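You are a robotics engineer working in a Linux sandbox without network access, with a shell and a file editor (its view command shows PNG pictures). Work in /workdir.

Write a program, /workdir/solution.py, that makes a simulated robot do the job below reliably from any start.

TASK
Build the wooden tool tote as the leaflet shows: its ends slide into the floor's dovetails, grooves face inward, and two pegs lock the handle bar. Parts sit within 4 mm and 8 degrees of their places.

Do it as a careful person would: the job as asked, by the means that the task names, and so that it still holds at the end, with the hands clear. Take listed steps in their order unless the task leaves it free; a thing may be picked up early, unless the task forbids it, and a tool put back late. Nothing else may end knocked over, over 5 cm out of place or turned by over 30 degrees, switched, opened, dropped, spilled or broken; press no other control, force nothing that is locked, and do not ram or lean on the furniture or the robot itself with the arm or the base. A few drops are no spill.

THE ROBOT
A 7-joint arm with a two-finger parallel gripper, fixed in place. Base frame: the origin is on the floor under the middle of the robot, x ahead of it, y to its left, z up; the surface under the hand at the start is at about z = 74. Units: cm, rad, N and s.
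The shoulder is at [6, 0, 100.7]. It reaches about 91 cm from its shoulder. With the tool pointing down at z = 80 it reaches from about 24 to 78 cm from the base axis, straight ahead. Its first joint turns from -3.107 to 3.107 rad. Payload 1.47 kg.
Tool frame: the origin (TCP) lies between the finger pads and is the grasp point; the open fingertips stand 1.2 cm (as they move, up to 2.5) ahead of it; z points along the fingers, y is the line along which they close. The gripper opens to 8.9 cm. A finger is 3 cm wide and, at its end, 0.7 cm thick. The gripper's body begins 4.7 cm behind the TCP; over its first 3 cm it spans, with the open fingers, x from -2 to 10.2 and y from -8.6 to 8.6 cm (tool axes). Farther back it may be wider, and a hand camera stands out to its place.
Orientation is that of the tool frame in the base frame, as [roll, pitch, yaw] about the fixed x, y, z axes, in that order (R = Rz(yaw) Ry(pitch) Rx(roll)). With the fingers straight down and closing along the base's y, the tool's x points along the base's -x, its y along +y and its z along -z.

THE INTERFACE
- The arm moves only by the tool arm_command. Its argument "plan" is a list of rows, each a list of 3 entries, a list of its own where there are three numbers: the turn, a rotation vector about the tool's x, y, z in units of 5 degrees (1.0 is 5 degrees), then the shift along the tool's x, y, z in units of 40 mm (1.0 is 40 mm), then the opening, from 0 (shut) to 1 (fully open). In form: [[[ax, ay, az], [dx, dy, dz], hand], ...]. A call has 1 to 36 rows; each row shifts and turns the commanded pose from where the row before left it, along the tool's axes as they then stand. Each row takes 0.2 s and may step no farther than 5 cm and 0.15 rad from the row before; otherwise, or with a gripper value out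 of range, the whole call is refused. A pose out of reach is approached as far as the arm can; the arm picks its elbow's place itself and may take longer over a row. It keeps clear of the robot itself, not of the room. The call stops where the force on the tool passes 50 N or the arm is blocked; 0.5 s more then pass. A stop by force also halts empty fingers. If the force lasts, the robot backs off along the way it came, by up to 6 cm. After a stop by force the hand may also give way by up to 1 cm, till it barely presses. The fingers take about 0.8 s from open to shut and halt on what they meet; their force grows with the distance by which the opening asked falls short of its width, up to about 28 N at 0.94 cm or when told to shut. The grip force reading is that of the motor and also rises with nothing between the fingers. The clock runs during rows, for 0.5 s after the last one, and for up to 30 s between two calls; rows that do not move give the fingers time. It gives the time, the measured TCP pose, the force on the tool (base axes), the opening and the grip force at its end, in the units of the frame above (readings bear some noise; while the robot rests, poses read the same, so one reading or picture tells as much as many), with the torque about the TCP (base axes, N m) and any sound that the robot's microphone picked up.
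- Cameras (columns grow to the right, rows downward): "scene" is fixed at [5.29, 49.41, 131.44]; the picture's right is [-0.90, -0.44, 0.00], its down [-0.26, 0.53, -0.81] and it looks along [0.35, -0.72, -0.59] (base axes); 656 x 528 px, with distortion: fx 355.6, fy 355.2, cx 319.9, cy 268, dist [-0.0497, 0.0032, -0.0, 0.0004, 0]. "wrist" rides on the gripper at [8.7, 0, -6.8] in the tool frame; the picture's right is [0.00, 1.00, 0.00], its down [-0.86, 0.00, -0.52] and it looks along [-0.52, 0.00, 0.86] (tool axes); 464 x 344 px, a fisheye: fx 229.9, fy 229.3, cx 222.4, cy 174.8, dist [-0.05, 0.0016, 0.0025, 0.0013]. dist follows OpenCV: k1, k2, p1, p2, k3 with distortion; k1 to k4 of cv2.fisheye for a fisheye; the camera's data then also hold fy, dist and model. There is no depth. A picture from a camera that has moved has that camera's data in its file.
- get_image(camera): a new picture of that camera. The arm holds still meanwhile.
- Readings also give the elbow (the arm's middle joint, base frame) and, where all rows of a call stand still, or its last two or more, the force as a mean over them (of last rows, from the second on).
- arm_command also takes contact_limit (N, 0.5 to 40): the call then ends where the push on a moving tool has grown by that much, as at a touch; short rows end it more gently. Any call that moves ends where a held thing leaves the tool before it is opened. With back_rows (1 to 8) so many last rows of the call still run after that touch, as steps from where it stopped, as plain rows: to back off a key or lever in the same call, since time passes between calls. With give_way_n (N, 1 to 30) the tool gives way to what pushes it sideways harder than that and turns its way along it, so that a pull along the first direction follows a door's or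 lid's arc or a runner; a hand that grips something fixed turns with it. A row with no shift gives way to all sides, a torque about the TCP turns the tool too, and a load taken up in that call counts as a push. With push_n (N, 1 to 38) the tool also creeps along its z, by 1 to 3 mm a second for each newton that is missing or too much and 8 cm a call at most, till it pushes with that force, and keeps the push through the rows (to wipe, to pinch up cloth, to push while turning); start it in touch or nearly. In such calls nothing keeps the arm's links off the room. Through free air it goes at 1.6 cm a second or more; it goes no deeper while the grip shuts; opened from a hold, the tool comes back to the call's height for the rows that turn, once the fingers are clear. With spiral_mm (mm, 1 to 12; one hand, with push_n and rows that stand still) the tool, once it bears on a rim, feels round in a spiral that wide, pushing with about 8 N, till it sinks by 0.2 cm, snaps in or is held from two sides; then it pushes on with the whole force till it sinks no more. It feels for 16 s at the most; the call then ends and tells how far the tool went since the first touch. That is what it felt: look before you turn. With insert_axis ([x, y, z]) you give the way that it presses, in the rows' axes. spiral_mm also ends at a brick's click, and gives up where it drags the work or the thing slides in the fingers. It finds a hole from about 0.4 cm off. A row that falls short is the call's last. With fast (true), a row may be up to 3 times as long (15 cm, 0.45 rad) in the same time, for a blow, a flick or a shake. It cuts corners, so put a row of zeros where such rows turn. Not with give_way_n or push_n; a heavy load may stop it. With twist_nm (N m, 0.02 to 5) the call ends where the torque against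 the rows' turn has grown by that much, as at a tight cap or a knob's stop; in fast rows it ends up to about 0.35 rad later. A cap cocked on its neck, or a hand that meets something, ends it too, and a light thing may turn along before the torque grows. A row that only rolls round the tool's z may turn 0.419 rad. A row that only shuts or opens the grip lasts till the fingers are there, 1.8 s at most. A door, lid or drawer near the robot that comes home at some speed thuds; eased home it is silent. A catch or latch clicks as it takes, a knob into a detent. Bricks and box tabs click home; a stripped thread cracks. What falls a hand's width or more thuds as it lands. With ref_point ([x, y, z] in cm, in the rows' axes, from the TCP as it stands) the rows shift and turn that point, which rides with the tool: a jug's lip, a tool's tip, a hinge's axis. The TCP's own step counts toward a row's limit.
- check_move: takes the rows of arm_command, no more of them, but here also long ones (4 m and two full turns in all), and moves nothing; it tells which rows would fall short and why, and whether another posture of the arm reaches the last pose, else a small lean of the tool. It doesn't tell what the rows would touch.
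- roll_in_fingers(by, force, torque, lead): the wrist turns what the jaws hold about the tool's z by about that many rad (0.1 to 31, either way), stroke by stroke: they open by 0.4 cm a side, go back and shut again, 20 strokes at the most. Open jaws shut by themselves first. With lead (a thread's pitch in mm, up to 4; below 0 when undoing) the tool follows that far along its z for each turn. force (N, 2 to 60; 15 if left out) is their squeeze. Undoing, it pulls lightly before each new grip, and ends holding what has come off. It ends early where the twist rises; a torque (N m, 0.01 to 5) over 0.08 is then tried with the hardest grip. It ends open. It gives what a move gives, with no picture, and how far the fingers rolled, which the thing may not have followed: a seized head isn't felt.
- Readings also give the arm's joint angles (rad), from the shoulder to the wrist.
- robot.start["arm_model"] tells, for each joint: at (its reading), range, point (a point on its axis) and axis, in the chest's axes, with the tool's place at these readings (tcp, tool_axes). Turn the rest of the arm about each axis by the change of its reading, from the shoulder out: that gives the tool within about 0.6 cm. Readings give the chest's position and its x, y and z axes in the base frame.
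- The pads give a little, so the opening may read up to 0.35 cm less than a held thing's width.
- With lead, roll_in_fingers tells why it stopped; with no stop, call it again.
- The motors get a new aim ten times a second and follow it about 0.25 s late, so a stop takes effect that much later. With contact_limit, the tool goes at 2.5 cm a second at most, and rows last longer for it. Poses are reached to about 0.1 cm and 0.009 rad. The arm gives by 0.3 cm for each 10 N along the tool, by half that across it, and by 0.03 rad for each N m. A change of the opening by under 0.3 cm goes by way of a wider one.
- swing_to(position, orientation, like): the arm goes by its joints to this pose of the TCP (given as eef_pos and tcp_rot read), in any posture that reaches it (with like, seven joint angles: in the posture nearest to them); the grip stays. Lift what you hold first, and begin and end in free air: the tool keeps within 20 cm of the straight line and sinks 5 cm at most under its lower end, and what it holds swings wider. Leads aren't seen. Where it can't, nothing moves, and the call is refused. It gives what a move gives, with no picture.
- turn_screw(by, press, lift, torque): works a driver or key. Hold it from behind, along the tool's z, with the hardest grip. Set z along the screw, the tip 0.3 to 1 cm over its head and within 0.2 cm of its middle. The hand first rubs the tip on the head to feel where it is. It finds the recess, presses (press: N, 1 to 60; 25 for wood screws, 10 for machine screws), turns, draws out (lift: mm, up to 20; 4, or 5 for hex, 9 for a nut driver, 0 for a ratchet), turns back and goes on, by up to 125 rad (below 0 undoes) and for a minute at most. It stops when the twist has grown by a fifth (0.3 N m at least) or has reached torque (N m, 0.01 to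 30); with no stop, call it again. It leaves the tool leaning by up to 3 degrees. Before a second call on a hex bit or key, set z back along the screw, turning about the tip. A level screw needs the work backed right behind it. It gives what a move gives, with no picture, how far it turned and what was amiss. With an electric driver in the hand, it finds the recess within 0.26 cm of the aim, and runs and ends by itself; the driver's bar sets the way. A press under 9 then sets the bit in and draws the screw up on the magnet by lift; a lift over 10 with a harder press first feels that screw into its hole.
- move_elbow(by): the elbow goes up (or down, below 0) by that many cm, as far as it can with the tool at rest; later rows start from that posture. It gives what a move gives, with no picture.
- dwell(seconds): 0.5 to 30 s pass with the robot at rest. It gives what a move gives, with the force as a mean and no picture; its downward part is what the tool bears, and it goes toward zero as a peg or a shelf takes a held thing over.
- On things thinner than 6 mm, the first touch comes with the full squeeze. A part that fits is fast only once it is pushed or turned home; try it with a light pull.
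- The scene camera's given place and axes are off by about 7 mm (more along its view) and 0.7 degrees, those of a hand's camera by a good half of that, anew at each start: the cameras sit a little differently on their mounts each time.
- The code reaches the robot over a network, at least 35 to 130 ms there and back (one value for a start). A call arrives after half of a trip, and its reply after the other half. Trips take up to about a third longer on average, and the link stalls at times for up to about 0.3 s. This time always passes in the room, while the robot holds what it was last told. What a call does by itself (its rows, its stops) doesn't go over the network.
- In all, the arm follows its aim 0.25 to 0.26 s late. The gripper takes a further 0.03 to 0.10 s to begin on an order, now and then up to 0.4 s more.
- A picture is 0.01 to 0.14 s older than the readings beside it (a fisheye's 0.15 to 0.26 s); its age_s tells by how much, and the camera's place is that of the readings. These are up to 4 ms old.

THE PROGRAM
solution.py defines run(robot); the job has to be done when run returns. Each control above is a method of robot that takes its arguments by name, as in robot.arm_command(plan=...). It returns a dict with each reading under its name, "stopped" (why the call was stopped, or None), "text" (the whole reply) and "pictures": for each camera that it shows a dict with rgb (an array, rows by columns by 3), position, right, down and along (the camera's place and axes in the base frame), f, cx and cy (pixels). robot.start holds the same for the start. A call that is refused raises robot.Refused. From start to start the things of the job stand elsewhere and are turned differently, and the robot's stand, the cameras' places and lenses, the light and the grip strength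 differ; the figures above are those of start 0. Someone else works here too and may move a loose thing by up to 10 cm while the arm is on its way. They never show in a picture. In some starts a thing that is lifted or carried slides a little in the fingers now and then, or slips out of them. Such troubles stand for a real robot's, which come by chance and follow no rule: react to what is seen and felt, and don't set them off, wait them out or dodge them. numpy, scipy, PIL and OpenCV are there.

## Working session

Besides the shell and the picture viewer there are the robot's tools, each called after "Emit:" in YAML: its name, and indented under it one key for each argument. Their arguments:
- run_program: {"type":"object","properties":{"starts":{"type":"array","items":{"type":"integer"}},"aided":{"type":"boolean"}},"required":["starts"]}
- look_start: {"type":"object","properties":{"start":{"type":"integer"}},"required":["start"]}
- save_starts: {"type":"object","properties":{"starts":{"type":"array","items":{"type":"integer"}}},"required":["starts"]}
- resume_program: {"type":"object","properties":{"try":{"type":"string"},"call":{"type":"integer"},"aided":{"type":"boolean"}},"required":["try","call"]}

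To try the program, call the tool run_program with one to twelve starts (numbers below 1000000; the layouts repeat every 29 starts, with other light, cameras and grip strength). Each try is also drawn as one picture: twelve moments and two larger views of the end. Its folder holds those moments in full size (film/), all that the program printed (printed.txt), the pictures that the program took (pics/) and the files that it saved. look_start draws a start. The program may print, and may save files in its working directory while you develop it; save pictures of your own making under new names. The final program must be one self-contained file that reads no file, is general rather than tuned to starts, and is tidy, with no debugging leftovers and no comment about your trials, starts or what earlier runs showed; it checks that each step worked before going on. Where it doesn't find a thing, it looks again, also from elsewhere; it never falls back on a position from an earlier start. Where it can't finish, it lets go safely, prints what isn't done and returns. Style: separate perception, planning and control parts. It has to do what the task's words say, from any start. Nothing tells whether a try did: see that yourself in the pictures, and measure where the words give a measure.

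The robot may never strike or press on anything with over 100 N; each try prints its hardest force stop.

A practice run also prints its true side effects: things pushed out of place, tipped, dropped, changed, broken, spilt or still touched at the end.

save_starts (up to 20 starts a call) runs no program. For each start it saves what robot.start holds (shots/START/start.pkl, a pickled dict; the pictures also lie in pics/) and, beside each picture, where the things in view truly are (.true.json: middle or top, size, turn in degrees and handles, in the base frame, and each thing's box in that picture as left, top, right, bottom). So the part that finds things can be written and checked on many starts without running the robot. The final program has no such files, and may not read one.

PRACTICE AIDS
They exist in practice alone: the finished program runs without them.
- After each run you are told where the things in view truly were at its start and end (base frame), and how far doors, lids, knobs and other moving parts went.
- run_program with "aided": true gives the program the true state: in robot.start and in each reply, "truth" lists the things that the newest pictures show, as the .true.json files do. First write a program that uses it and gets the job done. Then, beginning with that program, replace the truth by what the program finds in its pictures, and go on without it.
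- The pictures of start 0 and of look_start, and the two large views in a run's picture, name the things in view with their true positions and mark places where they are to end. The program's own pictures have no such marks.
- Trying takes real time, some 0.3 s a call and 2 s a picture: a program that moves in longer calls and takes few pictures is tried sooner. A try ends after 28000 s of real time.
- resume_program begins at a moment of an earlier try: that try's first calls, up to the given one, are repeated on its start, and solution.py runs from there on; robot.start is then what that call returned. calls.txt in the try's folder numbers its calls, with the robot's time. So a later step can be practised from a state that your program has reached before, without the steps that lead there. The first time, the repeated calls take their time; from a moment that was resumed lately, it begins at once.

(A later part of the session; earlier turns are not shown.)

```bash
cd /workdir; cat src/3_control.py src/4_planning.py | head -c 29000
```

```text
# ======================================================================================
# Control
# ======================================================================================

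class Slipped(Trouble):
    """The held part has left the fingers."""


class Arm:
    """Moves the tool along straight legs and keeps track of the pose that it was told to hold.

    A leg is a goal pose and the length of the steps towards it; a step takes 0.2 s.
    """

    def __init__(self, robot):
        self.robot = robot
        self._note(robot.start)
        self.aim = self.tool
        self.trail = collections.deque([self.aim], maxlen=10)
        self.hand = min(self.opening / FULL_OPENING, 1.0)
        self.held_width = 0.0

    def _note(self, reply):
        self.reply = reply
        self.tool = pose(reply["eef_pos"], Rotation.from_euler("xyz", reply["tcp_rot"]).as_matrix())
        self.opening = reply["width"]
        self.settled = False

    def _check_grip(self):
        if self.opening < self.held_width - 0.45:
            self.held_width = 0.0
            raise Slipped("it slipped in the fingers")

    def _aims(self, legs):
        aims = [self.aim]
        for goal, step in legs:
            start = aims[-1]
            way = to_vector(inverse(start) @ goal)
            count = max(np.linalg.norm(way[:3]) / step, np.linalg.norm(way[3:]) / min(0.14, 0.045 * step), 1)
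            aims += [between(start, goal, share) for share in np.linspace(0, 1, int(np.ceil(count)) + 1)[1:]]
        return aims

    def _rows(self, aims):
        steps = [to_vector(inverse(a) @ b) for a, b in zip(aims, aims[1:])]
        return [[(s[3:] / np.radians(5)).tolist(), (s[:3] / 4).tolist(), self.hand] for s in steps]

    def _send(self, aims, **options):
        self._note(self.robot.arm_command(plan=self._rows(aims), **options))
        arrived = not self.reply["stopped"] and gap(aims[-1], self.tool) < 1.5
        self.aim, self.settled = aims[-1], arrived and gap(aims[-2], aims[-1]) < 0.1
        if "push_n" in options:
            self.aim = self.tool
        elif not arrived:
            passed = [between(a, b, share) for a, b in zip(aims, aims[1:]) for share in np.linspace(0, 1, 11)]
            self.aim = min(passed, key=lambda T: gap(T, self.tool))
            if gap(self.aim, self.tool) > 0.4:
                self.aim = self.tool
        self.trail.extend(aims[:np.argmin([gap(T, self.aim) for T in aims]) + 1])
        self._check_grip()
        return arrived

    def reaches(self, goals):
        """Whether the arm could go through the poses from where it is."""
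        aims = [self.aim] + [T for T, after in zip(goals, goals[1:]) if gap(T, after) > 0.01] + goals[-1:]
        try:
            return "fall short" not in self.robot.check_move(plan=self._rows(aims))["text"]
        except self.robot.Refused:
            return False

    def attempt(self, *legs, **options):
        """Follows the legs; tells whether the tool got to their end."""
        aims = self._aims(legs)
        return all(self._send(aims[i:i + 37], **options) for i in range(0, len(aims) - 1, 36))

    def move(self, *legs, **options):
        if not self.attempt(*legs, **options):
            raise Trouble(f"the arm was stopped ({self.reply['stopped'] or 'out of reach'})")

    def easing(self, goal, start=None, step=2.0):
        """Legs that reach the goal slowly, since the joints then come to rest nearest to their aims."""
        start = self.aim if start is None else start
        far = gap(start, goal)
        legs = [(between(goal, start, rest / far), s) for rest, s in ((1.2, step), (0.3, 0.3)) if far > 1.2 * rest]
        return legs + [(goal, 0.06)]

    def trim(self):
        """Takes up the offset between the aim and the tool, which is in free air, but for the joints' backlash."""
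        self.aim = between(self.aim, self.tool, 1 - 0.1 / max(gap(self.aim, self.tool), 0.2))

    def back_off(self):
        """Goes a little way back along the way it came."""
        self.attempt((next((T for T in reversed(self.trail) if gap(T, self.aim) > 0.8), self.trail[0]), 0.4))

    def feel_round(self, way, force, width):
        """Bears on a rim along a direction in the base frame and circles till the held part sinks."""
        self.attempt((self.aim, 1), push_n=force, spiral_mm=10 * width, insert_axis=(way @ self.aim[:3, :3]).tolist())

    def swing(self, goal, joints):
        """Goes to a pose in a posture like the given one, or else straight there."""
        angles = Rotation.from_matrix(goal[:3, :3]).as_euler("xyz")
        try:
            self._note(self.robot.swing_to(position=goal[:3, 3].tolist(), orientation=angles.tolist(), like=joints))
            self.aim = goal if gap(goal, self.tool) < 0.5 else self.tool
        except self.robot.Refused:
            self.attempt((goal, 3))

    def prepare_opening(self, width):
        """The fingers go to this width during the next move."""
        self.hand, self.held_width = float(np.clip(width / FULL_OPENING, 0, 1)), 0.0

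    def set_opening(self, width):
        self.prepare_opening(width)
        self.attempt((self.aim, 1))

    def grip(self, width):
        """Shuts the fingers; tells whether they hold something of about this width."""
        self.set_opening(0)
        self.held_width = self.opening if abs(self.opening - width) < 0.3 + 0.12 * width else 0.0
        return self.held_width > 0

    def picture(self, camera):
        if not self.settled:
            self._note(self.robot.dwell(seconds=0.5))
            self.settled = True
            self._check_grip()
        return self.robot.get_image(camera=camera)["pictures"][camera]


# ======================================================================================
# Planning
# ======================================================================================

SHOULDER = np.array([6.0, 0.0, 100.7])
ARM_LENGTH = 64.9      # from the shoulder to the wrist, stretched out
WRIST_OFFSET = (24.7, 7.6)    # from the TCP to the wrist, along the tool and across it
CLEAR_Z = 19.5         # at this height over the board the empty hand clears the tote
DOWN = np.array([0.0, 0.0, -1.0])
FINGER_PLAY = 1.3      # how much wider than a part the fingers open
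SAG = 1.2              # how far a carried part may slide in the fingers without touching anything

# Where the parts belong, in the floor's frame and in the leaflet's order.
SEATS = {
    "first end": shift(SLOT_X, 0, FLOOR_TOP - TAIL_HEIGHT),
    "second end": shift(-SLOT_X, 0, FLOOR_TOP - TAIL_HEIGHT) @ turn("z", 180),
    "first side": shift(0, GROOVE_Y, 0.3) @ turn("z", 180),
    "second side": shift(0, -GROOVE_Y, 0.3),
    "first divider": shift(5.5, 0, FLOOR_TOP),
    "second divider": shift(0, 0, FLOOR_TOP),
    "third divider": shift(-5.5, 0, FLOOR_TOP),
    "handle bar": shift(0, 0, 12.7),
    "first peg": shift(PEG_HOLE_X, 0, 13.7 - PEG_SHANK),
    "second peg": shift(-PEG_HOLE_X, 0, 13.7 - PEG_SHANK),
}
ENDS = ("first end", "second end")

# The ends slide easily in their dovetails, so they are looked over once more before the bar goes in.
STEPS = (*list(SEATS)[:7], *ENDS, *list(SEATS)[7:])

# The parts that take each kind of part, and the height on it at which they first meet.
TAKERS = {SIDE: (ENDS, 7.2), DIVIDER: (("first side", "second side"), 5.6), BAR: (ENDS, 0.0),
          PEG: (("handle bar",), PEG_SHANK)}

# The half turns that leave a part the same.
SYMMETRIES = {END: "", SIDE: "", DIVIDER: "xyz", BAR: "xyz", PEG: "z"}

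# How deep a part goes into its rack.
RACK_DEPTH = {END: 2.4, SIDE: 2.2, DIVIDER: 1.8, BAR: 0.0, PEG: 2.0}

# Where there is room to lay a part down: x, y and the level.
OPEN_SPOTS = [(0, 0, FLOOR_TOP), (-3, -11, 0), (-3, 11, 0), (26, 0, 0), (-27, 1, 0), (27, 11, 0)]

# How the parts can be pinched: the axis across the fingers, the width, the points between the pads,
# and whether that holds the part exactly enough to fit it.
PINCHES = {
    END: [(0, 1.2, [(0, 0, 10.3)], True), (0, 1.2, [(0, y, 3) for y in (-3.5, 3.5)], False),
          (1, 6.0, [(0, 0, 13.2)], False)],
    SIDE: [(1, 1.0, [(x, 0, z) for x in (-8, -2, 2, 8) for z in (1.8, 5.4)], True),
           (2, 7.2, [(x, 0, 3.6) for x in (-8, -2, 2, 8)], False)],
    DIVIDER: [(0, 0.8, [(0, y, z) for y in (-3.5, -2.5, 0, 2.5, 3.5) for z in (1.1, 4.57)], True),
              (2, 5.67, [(0, y, 2.83) for y in (-3.5, -2, 0, 2, 3.5)], False)],
    BAR: [(axis, 2.0, [(x, 0, 0) for x in (-8, -6, -3, 3, 6, 8)], True) for axis in (1, 2)],
    PEG: [(0, 1.16, [(0, 0, 4.75)], True), (0, 1.16, [(0, 0, 3.6), (0, 0, 2.2)], False),
          (1, 2.36, [(0, 0, 4.3), (0, 0, 5.0)], False), (2, 4.97, [(0, 0, 2.48)], False)],
}

# How the shut fingertips can press on a part: their lean, and how far from their middle they touch.
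PRESSES = [(0, 0), (0, 1.1), (0, -1.1), (20, -1.4), (-20, 1.4), (40, -1.4), (-40, 1.4)]


def downward(x, y, z, facing=90, lean=0):
    """A tool pose that points down, with the camera towards the heading `facing` and the fingers leaning that way."""
    return shift(x, y, z) @ turn("z", facing) @ turn("x", 180) @ turn("y", lean)


SURVEY_POSES = [downward(0, 0, 25), downward(-20, 0, 21, 90, 20), downward(-10, -2, 19.5, 10),
                downward(4, 0, 9, 0), downward(4, 0, 9, 90, -15), downward(2, 0, 9, 180), downward(22, -2, 19.5)]
REVIEW_POSES = [downward(9, -5, 22, 135, 20), downward(-9, -5, 22, 45, 20), downward(0, -3, 25, 90, 10)]


def lookout(azimuth):
    """A pose in the base frame, high over the table, from which to look for the board."""
    return turn("z", azimuth) @ downward(42, 0, TABLE_Z + 38, 0, 20)


def search_poses(near):
    """Rounds of tool poses from which to look for a part: around a point, over the whole board, then obliquely."""
    x, y = np.clip(near[0], -26, 26), np.clip(near[1], -10, 6)
    return [[downward(x + 11, y - 2, 23, 160, 20), downward(x, y - 7, 23, 90, 20), downward(x - 11, y - 2, 23, 20, 20)],
            [downward(u, -8, 27, 90, 25) for u in (-24, 0, 24)],
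            [downward(x - 14, y - 8, 21, 45, 45), downward(x, y + 1, 21, 90, 0), downward(x + 14, y - 8, 21, 135, 45)]]


def ready_joints(goal):
    """A posture with the elbow up for a tool pose that points down."""
    azimuth = np.arctan2(*(goal[:2, 3] - SHOULDER[:2])[::-1])
    roll = (azimuth - np.radians(heading(goal)) + np.pi) % (2 * np.pi) - np.pi
    return [float(azimuth), -0.4, 0.0, 2.1, 0.0, 1.3, float(roll)]


def namings(shape):
    return [pose()] + [shape.turned(axis, 180) for axis in SYMMETRIES[shape]]


def seat_of(part, world):
    """Where the part belongs on the board, given how the parts that take it really stand."""
    seat = world.floor.T @ SEATS[part.name]
    if part.shape not in TAKERS:
        return seat
    names, height = TAKERS[part.shape]
    joints = []
    for name in names:
        there, joint = SEATS[name], apply(SEATS[part.name], (0, 0, height))
        if len(names) == 2:
            across = np.argmax(np.abs(there[:2, 3]))
            joint[across] = there[across, 3]
        joints.append((apply(world.floor.T, joint), apply(world.place_of(world.parts[name]) @ inverse(there), joint)))
    planned, real = np.array(joints).transpose(1, 0, 2)
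    span, offsets = planned[-1] - planned[0], real - planned
    yaw = np.cross(span, offsets[-1] - offsets[0])[2] / max(span @ span, 1)
    mean = offsets.mean(0) * {BAR: (0, 1, 0), PEG: (1, 1, 1)}.get(part.shape, (1, 1, 0))
    return shift(*mean) @ pose(seat[:3, 3], turn("z", np.degrees(yaw))[:3, :3] @ seat[:3, :3])


def misfit(part, seat, world):
    """The shift of the part's middle from a seat, and its turn in degrees."""
    T = min((world.place_of(part) @ naming for naming in namings(part.shape)), key=lambda T: gap(T, seat))
    return (apply(T, part.shape.middle) - apply(seat, part.shape.middle),
            np.degrees(np.linalg.norm(to_vector(inverse(seat) @ T)[3:])))


class Joint:
    """A straight way by which a part goes to a goal.

    The rims are the distances from the goal at which the part enters something. The gate is the point
    where it first does so, and the part comes to the way's mouth from `aside`.
    """

    def __init__(self, goal, way, rims, gate=None, aside=(0, 0, 0)):
        self.goal, self.way, self.rims = goal, np.array(way, float), rims
        self.depth = max(rims, default=0)
        self.mouth = self.short_by(self.depth + 0.8)
        self.gate = self.mouth[:3, 3] if gate is None else gate
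        self.start = shift(*aside) @ self.mouth

    def short_by(self, distance):
        return shift(*(-distance * self.way)) @ self.goal

    def left(self, T):
        return (self.goal[:3, 3] - T[:3, 3]) @ self.way

    def holds(self, T):
        """Whether a part at the pose has entered already."""
        on_way = self.short_by(self.left(T))
        off = apply(T @ inverse(on_way), self.gate) - self.gate
        turned = np.linalg.norm(to_vector(inverse(on_way) @ T)[3:])
        return -5 < self.left(T) < self.depth and turned < 0.5 and np.linalg.norm(np.cross(off, self.way)) < 0.6

    def left_for(self, shape, T):
        """How far a part at the pose has still to go, however its frame is named; None if it has not entered."""
        return next((self.left(T @ naming) for naming in namings(shape) if self.holds(T @ naming)), None)

    def poses_from(self, left):
        return np.array([self.short_by(distance) for distance in np.linspace(left, 0, 2 + int(abs(left) / 2))])


def joint_of(part, world, halfway=False):
    """The way into the part's seat. The bar needs a new grip `halfway`, where it balances in the first end."""
    seat = seat_of(part, world)
    if part.shape is END:
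        way = world.floor.T[:3, 1]
        return Joint(shift(z=0.08) @ seat, way, (9.9,), seat[:3, 3] - 5 * way, (0, 0, 1.4))
    if part.shape is BAR:
        line = shift(z=0.15) @ seat
        goal, rims = (line @ shift(SLOT_X), (15.9,)) if halfway else (line, (27.4, 4.4))
        return Joint(goal, -line[:3, 0], rims, apply(line, (SLOT_X, 0, 0)), (1, 0, 0))
    if part.shape is PEG:
        return Joint(shift(z=1.65) @ seat, DOWN, (1.65,), aside=(1.6 * np.sign(seat[0, 3]), 0, 0.7))
    joint = Joint(shift(z=0.1) @ seat, DOWN, (7.1, 4.35, 1.4) if part.shape is SIDE else (5.6,))
    place = world.place_of(part)
    if part.shape is SIDE and joint.holds(place) and joint.left(place) < joint.rims[1]:
        # Once in the grooves, a side takes the ends along; what counts then is that it clears the floor's edge.
        return Joint(world.floor.T @ SEATS[part.name] @ shift(0, -0.05, 0.1), DOWN, joint.rims)
    return joint


def press_pose(seat):
    """Where the shut fingertips touch a peg that is home, clear of the end beside it."""
    x, y, z = apply(seat, (0, 0, PEG.high[2] + 0.1 + fingertip_lead(0)))
    return downward(x + 0.3 * np.sign(x), y, z)


def blocks(other, part, joint, world):
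    """Whether another part lies in the way that a part takes into its joint."""
    way = np.r_[joint.poses_from(joint.left(joint.mouth)), [joint.start]]
    return other.shape.distance(apply(inverse(world.place_of(other)) @ way, part.shape.skin)).min() < 1.2


def rack_joints(shape, room, on_end=False):
    """The ways into the free racks for a shape; a plate can also stand on end in them."""
    stances = [pose()]
    if on_end:
        stances = [shape.turned("xyz"[np.argmin(shape.size)], angle) for angle in (90, -90) if shape in (SIDE, DIVIDER)]
    joints = []
    for (kind, rack), stance, half_turn in itertools.product(RACKS.values(), stances, (0, 180)):
        if kind is shape and room.clearance(rack, [shape.middle]) > 0.3:
            lowest = apply(stance, shape.corners)[:, 2].min() - shape.low[2]
            goal = shift(z=0.1 - lowest) @ rack @ turn("z", half_turn) @ stance
            if room.clearance(goal, shape.skin) > -0.15:
                joints.append(Joint(goal, DOWN, (RACK_DEPTH[shape],)))
    return joints


def lying_joints(shape, room):
    """The ways to lay a part down: on top of an empty rack, where the fingers get well round it, or on the board."""
    spots = [(*rack[:2, 3], RACK_DEPTH[kind], heading(rack) + 90 * (kind is not SIDE), 180)
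             for kind, rack in RACKS.values() if kind in (END, SIDE, DIVIDER) and shape in (SIDE, DIVIDER)]
    spots += [(x, y, z, 0, 45) for x, y, z in OPEN_SPOTS]
    stances = [turn("x", face) if shape is SIDE else turn("z", 90) @ turn("y", face) for face in (90, -90)]
    stances += [turn("x", edge) for edge in (76, -76) if shape is PEG]
    joints = []
    for (x, y, z, along, step), stance in itertools.product(spots, stances):
        lying = stance @ shift(*-shape.middle)
        for yaw in range(0, 360, step):
            goal = shift(x, y, z - apply(lying, shape.corners)[:, 2].min()) @ turn("z", along + yaw) @ lying
            if room.clearance(shift(z=0.6) @ goal, shape.skin) > 0.5:
                joints.append(Joint(goal, DOWN, ()))
    return joints


@functools.lru_cache(maxsize=None)
def grips_of(shape):
    """For each pinch, a stack of tool poses in the part's frame, the width and whether it is fit for the joints."""
    grips = []
    for axis, width, points, exact in PINCHES[shape]:
        closing, depth = [turn("z", -90), pose(), turn("x", 90)][axis], shift(z=1.2 - fingertip_lead(width))
        grips.append((np.array([shift(*point) @ closing @ turn("y", angle) @ turn("z", flip) @ depth
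                                for point, angle, flip in itertools.product(points, range(0, 360, 15), (0, 180))]),
                      width, exact))
    return grips


def tool_poses(c):
    """The poses for rows of position, facing and two tilts."""
    rotations = Rotation.from_rotvec(c[:, 3:4] * (0, 0, 1)) * Rotation.from_rotvec(np.c_[c[:, 4:], np.zeros(len(c))])
    return poses(c[:, :3], rotations * Rotation.from_rotvec((np.pi, 0, 0)))


def leg_poses(a, b, cm, rad):
    """Poses from one set of tool coordinates to another, at most so far apart."""
    count = max(np.linalg.norm(b[:3] - a[:3]) / cm, np.linalg.norm(b[3:] - a[3:]) / rad, 1)
    return tool_poses(np.linspace(a, b, int(np.ceil(count)) + 1)[1:])


# A way to move a part: how its frame is renamed, the tool's pose in that frame, the width held,
# the shift from which the tool comes in, and the joint to which the part goes.
Move = collections.namedtuple("Move", "naming grip width run_up joint")


class Planner:
    """Chooses grips and ways for the hand that keep clear of all known things but the part to be moved."""
    MARGIN = 1.1

    def __init__(self, world, part=None, leeway=0.0):
        self.room, self.part = world.room(part, leeway), part
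        self.place = part and world.place_of(part)
        self.shoulder = apply(inverse(world.kit.T), SHOULDER)

    def in_reach(self, T):
        """For each of a stack of tool poses, whether the arm is long enough for it."""
        back = T[:, :3, 3] - WRIST_OFFSET[0] * T[:, :3, 2] - self.shoulder
        along = (back * T[:, :3, 2]).sum(1)
        across = np.linalg.norm(np.cross(back, T[:, :3, 2]), axis=1)
        return np.hypot(along, across - WRIST_OFFSET[1]) < ARM_LENGTH - 1

    def coordinates(self, T):
        """Position, facing and tilts of a tool pose. The facing is counted so that the wrist keeps off its stop."""
        R = Rotation.from_matrix(T[:3, :3] * (1, -1, -1))
        ahead = np.arctan2(*(T[:2, 3] - self.shoulder[:2])[::-1])
        facing = (2 * np.arctan2(*R.as_quat()[2:]) - ahead + np.pi) % (2 * np.pi) - np.pi + ahead
        return np.r_[T[:3, 3], facing, (Rotation.from_rotvec((0, 0, -facing)) * R).as_rotvec()[:2]]

    @staticmethod
    def _corners(path):
        """Poses along a path of tool coordinates; each corner comes twice, so that the arm does not cut it."""
        legs = [leg_poses(a, b, np.inf, 0.6) for a, b in zip(path, path[1:]) if np.abs(a - b).max() > 1e-6]
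        return [T for leg in legs for T in (*leg, leg[-1])]

    def overpass(self, start, goal, opening):
        """A way for the empty hand over everything."""
        a, b = self.coordinates(start), self.coordinates(goal)
        for z in np.arange(CLEAR_Z, 40, 2):
            high_a, high_b = (np.r_[c[:2], max(c[2], z), c[3:]] for c in (a, b))
            if self.room.clearance(leg_poses(high_a, high_b, 1.5, 0.1), hand_shape(opening).skin, 0).min() > 1.4:
                return self._corners([a, high_a, high_b, b])
        raise Trouble("there is no free way for the hand")

    def load(self, grip, width, sag=SAG):
        """Points on the hand and on the held part, in the tool's frame, with room for the part to slide so far."""
        part = apply(inverse(grip), self.part.shape.skin)
        return np.vstack([hand_shape(width).skin[::2], part[::2], part + (0, 0, sag)])

    def clear_above(self, T, load):
        """The tool pose raised till its load is clear of everything."""
        for rise in np.arange(0, 18, 0.25):
            if self.room.clearance(shift(z=rise) @ T, load, 0) > self.MARGIN:
                return shift(z=rise) @ T
        raise Trouble("there is no room above it")

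    def route(self, start, goal, load):
        """A free way for the loaded hand that is short, low and well inside the board, as poses after the start."""
        a, b = self.coordinates(start), self.coordinates(self.clear_above(goal, load))
        rises = (0, 1.5, 3, 5, 8, 11, 14, 18)
        stops = [tuple(a[:2]), tuple(b[:2]), *itertools.product(range(-32, 33, 8), (-11.5, -9.5, -7, 0, 7, 9.5, 11.5))]
        paths = np.array([[a, (*a[:2], za, *a[3:]), (a[0], y if square else a[1], za, *a[3:]), (x, y, za, *turned),
                           (x, y, zb, *turned), (*b[:2], zb, *b[3:]), b]
                          for za, zb, (x, y), turned, square in
                          itertools.product(a[2] + rises, b[2] + rises, stops, (a[3:], b[3:]), (False, True))])
        lengths = np.linalg.norm(np.diff(paths[..., :3], axis=1), axis=2)
        heights = (paths[:, 1:, 2] + paths[:, :-1, 2]) / 2 - min(a[2], b[2])
        outward = np.maximum(np.abs(paths[..., 1]) + np.ptp(apply(self.place, self.part.shape.corners)[:, 1]) / 2 - 13, 0)
        risks = 0.15 * heights + 0.7 * (outward[:, 1:] + outward[:, :-1])
        costs = (lengths * (1 + risks) + 2 * (lengths > 0.01)).sum(1)

        @functools.lru_cache(maxsize=None)
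        def free(p, q):
            leg = leg_poses(np.array(p), np.array(q), 0.9, 0.06)
            return self.in_reach(leg).all() and self.room.clearance(leg, load, 0).min() > self.MARGIN - 0.3

        for path in paths[np.argsort(costs)]:
            corners = [tuple(c) for c in path]
            if all(free(p, q) for p, q in zip(corners, corners[1:])):
                return self._corners(path)
        raise Trouble("there is no free way for it")

    def hand_fits(self, T, width):
        """For each of a stack of tool poses, whether the hand has room there, both shut on a width and opened."""
        skin = np.vstack([hand_shape(opening).skin for opening in (width, min(width + FINGER_PLAY, FULL_OPENING))])
        fingers = skin[:, 2] > -2
        return (self.room.clearance(T, skin[fingers]) > 0.12) & (self.room.clearance(T, skin[~fingers]) > 0.4) & self.in_reach(T)

    def _strain(self, T):
        """How awkward a tool pose is for the arm."""
        c = self.coordinates(T)
        ahead = np.arctan2(*(T[:2, 3] - self.shoulder[:2])[::-1])
        inward = max(-unit(T[:2, 3] - self.shoulder[:2]) @ T[:2, 2], 0)
        return c[4:] @ c[4:] + 0.01 * (c[3] - ahead) ** 4 + 0.3 * inward ** 2

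    def run_up(self, place, grip, width):
        """The shift that takes the opened hand off the part to where it can rise freely; or None."""
        shape, tool = self.part.shape, place @ grip
        hand, shifts = hand_shape(min(width + FINGER_PLAY, FULL_OPENING)).skin, []
        for way in (upward(tool), -tool[:3, 2]):
            tools = np.array([shift(*(back * way)) @ tool for back in range(16)])
            apart = shape.distance(apply(inverse(place) @ tools, hand)).min(1)
            length = np.argmax(apart > 1.4)
            above = np.array([shift(z=rise) @ tools[length] for rise in (0, 2, 4, 7, 10)])
            if (length and apart[:length].min() > 0.15 and self.hand_fits(np.r_[tools[1:length], above], width).all()
                    and shape.distance(apply(inverse(place) @ above, hand)).min() > 1):
                shifts.append(length * way)
        return min(shifts, key=np.linalg.norm, default=None)

    def _drawn_back(self, tools, width):
        """Those of the tool poses for which the hand finds room within 2 cm, each drawn back as far as it needs."""
        ways = np.array([upward(T) for T in tools]).reshape(-1, 3)
        raised = poses(2 * ways, Rotation.identity()) @ tools
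        fits = self.hand_fits(raised, width)
        tools, ways, raised = tools[fits], ways[fits], raised[fits]
        for step in (2, 1, 0.5, 0.25, 0.125, 0.06):
            lower = poses(-step * ways, Rotation.identity()) @ raised
            better = self.hand_fits(lower, width) & (lower[:, 2, 3] > tools[:, 2, 3] - 1e-6)
            raised[better] = lower[better]
        return raised

    def holds(self):
        """For each pinch, the grips that the hand can take on the part where it is, with enough of it on the pads."""
        holds = []
        for grips, width, exact in grips_of(self.part.shape):
            tools = self.place @ grips
            grips = inverse(self.place) @ self._drawn_back(tools[tools[:, 2, 2] < 0.05], width)
            pad = np.mgrid[-1.45:1.5:0.1, 0:1, -2.95:0:0.1].reshape(3, -1).T + (0, 0, fingertip_lead(width))
            areas = (self.part.shape.distance(apply(grips, pad)) < 0).sum(1) * 0.01
            holds.append((grips[areas > 0.3], areas[areas > 0.3], width, exact))
        return holds

    def _options(self, joints, exact_only, entered):
        """Joints, namings and grips with which the hand has room at both ends of the way, each with a cost."""
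        shape = self.part.shape
        for joint, naming, (grips, areas, width, exact) in itertools.product(joints, namings(shape), self.holds):
            place, grips = self.place @ naming, inverse(naming) @ grips
            if (exact_only and not exact) or (entered and not joint.holds(place)):
                continue
            index = np.flatnonzero((joint.goal @ grips)[:, 2, 2] < 0.05)
            for i in index[self.hand_fits(joint.goal @ grips[index], width)]:
                grip, tools = grips[i], (place @ grips[i], joint.goal @ grips[i])
                lever = sum(np.linalg.norm((T[:3, :3] @ (apply(grip, (0, 0, 1.2)) - shape.middle))[:2])
                            for T in (place, joint.goal))
                cost = sum(map(self._strain, tools)) + (0.02 + 0.04 / areas[i] ** 2) * lever + 0.01 * gap(*tools)
                yield cost + 0.5 * (shape is BAR and not tip_in_view(grip)), joint, naming, grip, width

    def moves(self, joints, exact_only, entered=False):
        """The ways to take the part into one of the joints, the easiest first."""
        for _, joint, naming, grip, width in sorted(self._options(joints, exact_only, entered), key=lambda o: o[0]):
            place = self.place @ naming
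            if self.hand_fits(joint.poses_from(joint.left(place if entered else joint.mouth)) @ grip, width).all():
                run_up = self.run_up(place, grip, width)
                if run_up is not None and self.run_up(joint.goal, grip, width) is not None:
                    yield Move(naming, grip, width, run_up, joint)

    def _presses(self):
        """Tool poses in the part's frame with the shut fingertips just over its middle."""
        shape, lead = self.part.shape, fingertip_lead(0)
        tips = np.mgrid[-1.6:1.7:0.2, -0.7:0.8:0.35, 0:1].reshape(3, -1).T + (0, 0, lead)
        rises = poses(np.outer(np.arange(0, 6, 0.1), -DOWN), Rotation.identity())
        for (lean, edge), facing in itertools.product(PRESSES, range(0, 360, 30)):
            tool = downward(*apply(self.place, shape.middle), facing, lean) @ shift(-edge, 0, -lead)
            grips = inverse(self.place) @ rises @ tool
            yield grips[np.argmax(shape.distance(apply(grips, tips)).min(1) > 0.6)]

    def _promise(self, place):
        """How good it would be to have drawn the part to a place, where it falls flat if it can."""
        shape = self.part.shape
        flat = self.room.lowered(levelled(place, shape, np.argmin(shape.size))[None], shape.skin)[0]
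        x, y, z = apply(place, shape.middle)
        if apply(flat, shape.middle)[2] < z - 0.4:
            place = settled(shift(z=0.2) @ flat, shape)
        grips = sum(len(hold[0]) for hold in self.supposing(place).holds)
        return min(grips, 25) - 0.2 * gap(self.place, place) - max(abs(x) - 34, 0) - 2 * max(abs(y) - 11, 0)

    def drags(self):
        """The ways to draw the part off with the fingertips pressed on it, the most promising first."""
        skin = self.par
```

```bash
cd /workdir; cat src/3_control.py src/4_planning.py | tail -c +29001; cat dev/debug.py; cat dev/lg.sh; ls dev; ls
```

```text
t.shape.skin + np.linalg.solve(self.place[:3, :3], (0, 0, 0.3))
        grips = [(grip, self.run_up(self.place, grip, 0)) for grip in self._presses()]
        moves, least = [], min(self.room.clearance(self.place, skin), 0) - 0.12
        for far, angle in itertools.product((2, 4, 7, 11), range(0, 360, 30)):
            way = np.array([shift(*apply(turn("z", angle), (x, 0, 0))) @ self.place for x in np.linspace(0, far, 22)])
            if self.room.clearance(way, skin).min() > least:
                joint = Joint(way[-1], unit(way[-1, :3, 3] - way[0, :3, 3]), ())
                moves.append([Move(pose(), grip, 0, run_up, joint) for grip, run_up in grips
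                              if run_up is not None and self.hand_fits(way[::3] @ grip, 0).all()])
        return itertools.chain(*sorted(filter(None, moves), key=lambda same: -self._promise(same[0].joint.goal)))

    def supposing(self, place):
        """A planner for the part at another place."""
        other = copy.copy(self)
        other.place = place
        vars(other).pop("holds", None)
        return other

    def outline(self, move, start, straight):
        """The main tool poses of a move, straight or carried, to try whether the arm reaches them; or none."""
        tool = self.place @ move.naming @ move.grip
        try:
            way = self.overpass(start, shift(*move.run_up) @ tool, move.width) + [tool]
            if not straight:
                load = self.load(move.grip, move.width)
                way += self.route(self.clear_above(tool, load), move.joint.start @ move.grip, load)
        except Trouble:
            return []
        return way + [move.joint.goal @ move.grip]


def upward(tool):
    """The steepest direction in which the fingers can slide along the faces that they pinch."""
    return unit(-DOWN - tool[2, 1] * tool[:3, 1]) if abs(tool[2, 1]) < 0.9 else -tool[:3, 2]


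def tip_in_view(grip):
    """Whether the wrist camera has the bar's leading tip before it, with this grip."""
    x, y, z = apply(inverse(grip @ CAMERA_MOUNT), (BAR.low[0] - 1.5, 0, 1))
    return np.hypot(x, y) < 0.85 * z and y < 0


# ---- development logging
import pickle, time, traceback, sys
np.set_printoptions(linewidth=200, suppress=True, precision=3)
LOG = []
def _fmt(v): return '[' + ' '.join('%6.2f' % x for x in v[:3]) + ' |' + ' '.join('%4.0f' % (x*1000) for x in v[3:]) + ']'
def _state(w):
    fr = dict(kit=w.kit, grip=w.grip, wc=w.wrist_camera, floor=w.floor, **w.parts)
    if w.scene_camera: fr['sc'] = w.scene_camera
    names = {id(f): k for k, f in fr.items()}; names[id(w.tool)] = 'tool'
    return dict(fr={k: (f.T.copy(), names.get(id(f.parent)), getattr(f, 'spread', 0)) for k, f in fr.items()}, missing=[m.name for m in w.missing])
_B = [None]
KNOWN = ('t', 'eef_pos', 'tcp_rot', 'ft_force', 'moment', 'width', 'finger_force', 'joint angles', 'stopped', 'text', 'pictures', 'elbow', 'chest position', 'chest axes', "joints allow a turn about the tool's z of")
class _Robot:
    def __init__(s, r): s._r = r; s.start = r.start; s.Refused = r.Refused; s.n = 0
    def __getattr__(s, k):
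        f = getattr(s._r, k)
        def g(**kw):
            s.n += 1
            r = f(**kw); b = _B[0]
            if k in ('arm_command', 'swing_to'):
                K = inverse(b.world.kit.T); fo = K[:3, :3] @ np.array(r['ft_force']); mo = K[:3, :3] @ np.array(r['moment'])
                fs = sys._getframe(1); names = []
                while fs and len(names) < 3:
                    if fs.f_code.co_name not in ('_send', 'attempt', 'move', '<genexpr>', 'g', 'h'): names.append(fs.f_code.co_name)
                    fs = fs.f_back
                o = {a: (np.round(v, 2).tolist() if not isinstance(v, bool) else v) for a, v in kw.items() if a not in ('plan', 'like', 'position', 'orientation')}
                A = b.arm.aim
                for row in kw.get('plan', []): A = A @ from_vector(np.r_[np.array(row[1]) * 4, np.array(row[0]) * np.radians(5)])
                Tm = pose(r['eef_pos'], Rotation.from_euler('xyz', r['tcp_rot']).as_matrix())
                e = np.r_[K[:3, :3] @ (Tm[:3, 3] - A[:3, 3]), K[:3, :3] @ to_vector(Tm @ inverse(A))[3:]]
                st = (r['stopped'] or '').replace('the force on the tool changed by as much as was asked', 'TOUCH').split(';')[0]
                extra = {a: r[a] for a in r if a not in KNOWN and a != 'mean force' and not a.startswith('stopped in')}
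                print('%3d %5.1f %-22s n%-2d at %s e%s F %s M %s w %.2f %s %s %s' % (s.n, r['t'], '<'.join(names[:2]), len(kw.get('plan', [])), np.round(apply(K, r['eef_pos']), 2), _fmt(e), np.round(fo, 1), np.round(mo, 2), r['width'], ' '.join('%s=%s' % (a[:2], v) for a, v in o.items()), st, extra or ''), '')
            return r
        return g
_view = World.view
def _v(self, picture, tool, opening):
    v = _view(self, picture, tool, opening); v.id = len(LOG)
    LOG.append(dict(kind='view', pic=picture, tool=tool, opening=opening, call=getattr(_B[0].arm.robot, 'n', 0))); return v
World.view = _v
_fit = World.fit
def _f(self, views, free, *a, **kw):
    before = _state(self); T0 = {f: f.T for f in free}
    s = _fit(self, views, free, *a, **kw)
    if sys._getframe(1).f_code.co_name in QUIET: return s
    LOG.append(dict(kind='fit', views=[v.id for v in views], before=before, after=_state(self)))
    b = _B[0]; self.tool.T = views[0].tool
    out = ['      fit#%d %s kit%s' % (len(LOG)-1, sys._getframe(2).f_code.co_name, _fmt(to_vector(inverse(T0.get(self.kit, self.kit.T)) @ self.kit.T)))]
    if self.grip in free: out.append('grip' + _fmt(to_vector(self.grip.T)))
    for p in self.parts.values():
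        if (p is b.held) or (p in free and len(views) < 3 and max(free[p]) > 0.07):
            P = inverse(self.floor.world()) @ p.world(); S = SEATS[p.name]
            if gap(P, RACKS[p.name][1]) < gap(P, S): S = RACKS[p.name][1]
            out.append('%s %s s%.2f' % (p.name, _fmt(np.r_[P[:3, 3] - S[:3, 3], to_vector(P @ inverse(S))[3:]]), s[p].share) + ' b%.0f' % s[p].balance)
    print(*out, 'floor s%.2f fit s%.2f' % (s[self.floor].share, s[self.fittings].share), *['LOW %s %.2f %.0f' % (p.name, *s[p]) for p in self.parts.values() if s[p].share < 0.6 and s[p].balance < -5])
    return s
QUIET = ('_tried', 'refit')
World.fit = _f
_run = run
_init = Builder.__init__
def _i(self, robot): _B[0] = self; _init(self, robot)
Builder.__init__ = _i
def run(robot):
    import builtins; out = open('out.txt', 'w'); real = sys.stdout; sys.stdout = out
    t0 = time.process_time()
    try: _run(_Robot(robot))
    except Exception: traceback.print_exc(file=sys.stdout)
    w = _B[0].world
    print('kit', w.kit.T[:3, 3], heading(w.kit.T), 'mount', _fmt(to_vector(inverse(CAMERA_MOUNT) @ w.wrist_camera.T)), 'spread', w.wrist_camera.spread, w.scene_camera.spread, 'cpu', time.process_time() - t0)
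    sys.stdout = real; out.close(); print(''.join(l[:130] + '\n' for l in open('out.txt').read().split('\n') if l.startswith(('Trouble', 'Giving', 'Not done', 'The tote', '** search')) or 'Error' in l))
    pickle.dump(LOG, open('log.pkl', 'wb'))

_srun = Search.run
def _s(self, likely):
    t = time.process_time(); before = _state(self.world); ok = _srun(self, likely); p = self.part
    LOG.append(dict(kind='fit', views=[v.id for v in self.views], before=before, after=_state(self.world), trail=self.trail, likely=likely, part=p.name))
    sup = _fit(self.world, self.views, {self.world.grip: HELD_FAST}, [p], (2,))[p]
    print('** search#%d' % (len(LOG) - 1), p.name, ok, 'mid', apply(p.T, p.shape.middle), 'up', p.T[2, :3], 'head %.0f s%.2f b%.0f  %.0fs' % (heading(p.T), *sup, time.process_time() - t))
    return ok
Search.run = _s
_choose = Builder.choose
def _c(self, planner, joints, exact_only, entered=False):
    t = time.process_time(); n = self.arm.robot.n; m = _choose(self, planner, joints, exact_only, entered)
    def d(T): c = planner.coordinates(T); return '(%.1f %.1f %.1f f%.0f t%.0f,%.0f)' % (*c[:3], *np.degrees(c[3:]))
    print('** choose', planner.part.name, 'exact' if exact_only else 'stow', 'entered' if entered else '', m and 'w%.1f %s -> %s' % (m.width, d(planner.place @ m.naming @ m.grip), d(m.joint.goal @ m.grip)), 'checks %d %.1fs' % (self.arm.robot.n - n, time.process_time() - t))
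    return m
Builder.choose = _c

_refit = World.refit
def _r(self, views, frame, part, uncertainty, offsets, gain=0.0):
    T = frame.T; t = time.process_time(); s = _refit(self, views, frame, part, uncertainty, offsets, gain)
    if frame.T is not T: print('      ** refit', part.name, _fmt(to_vector(inverse(T) @ frame.T)), 's%.2f b%.0f %.1fs' % (*s, time.process_time() - t))
    return s
World.refit = _r
#!/bin/bash
grep -E "^ *[0-9]+ +[0-9.]+ .* n[0-9]|fit#|^--|^Trouble|Error|\*\*|went since" /workdir/runs/$1/out.txt | sed -E 's/ +/ /g; s/\[ /[/g; s/ \]/]/g' | cut -c1-${2:-260}
5_job_v3.py
base.py
cal0.py
cal1.pkl
cal1.py
debug.py
dims.pkl
dims.py
ed.py
exp1.py
exp2.py
exp3.py
fall.py
fall_eval.py
fall_plot.py
fall_plot2.py
falls.pkl
falls_res.pkl
geo.py
layouts.py
layouts.txt
lg.sh
lib.py
mk.sh
rect.py
s3a.pkl
s3b.pkl
scenes0.png
scenes1.png
scenes2.png
sheet.png
sheet.py
show.py
src_019
src_020
src_v2
t_bias.py
t_cal.py
t_clear.py
t_cmp.py
t_coarse.py
t_drag.py
t_e.py
t_film.py
t_fit.py
t_hand.py
t_hand2.py
t_hold.py
t_leaf.py
t_len.py
t_mock.py
t_peg.py
t_plan.py
t_reach.py
t_rec.py
t_rec2.py
t_routes.py
t_search.py
t_slid.py
t_slid2.py
t_slid3.py
t_v.py
t_w.py
t_why.py
t_why2.py
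t_why3.py
t_z.py
x0.npy
dev
pics
runs
shots
solution.py
src
start0
```

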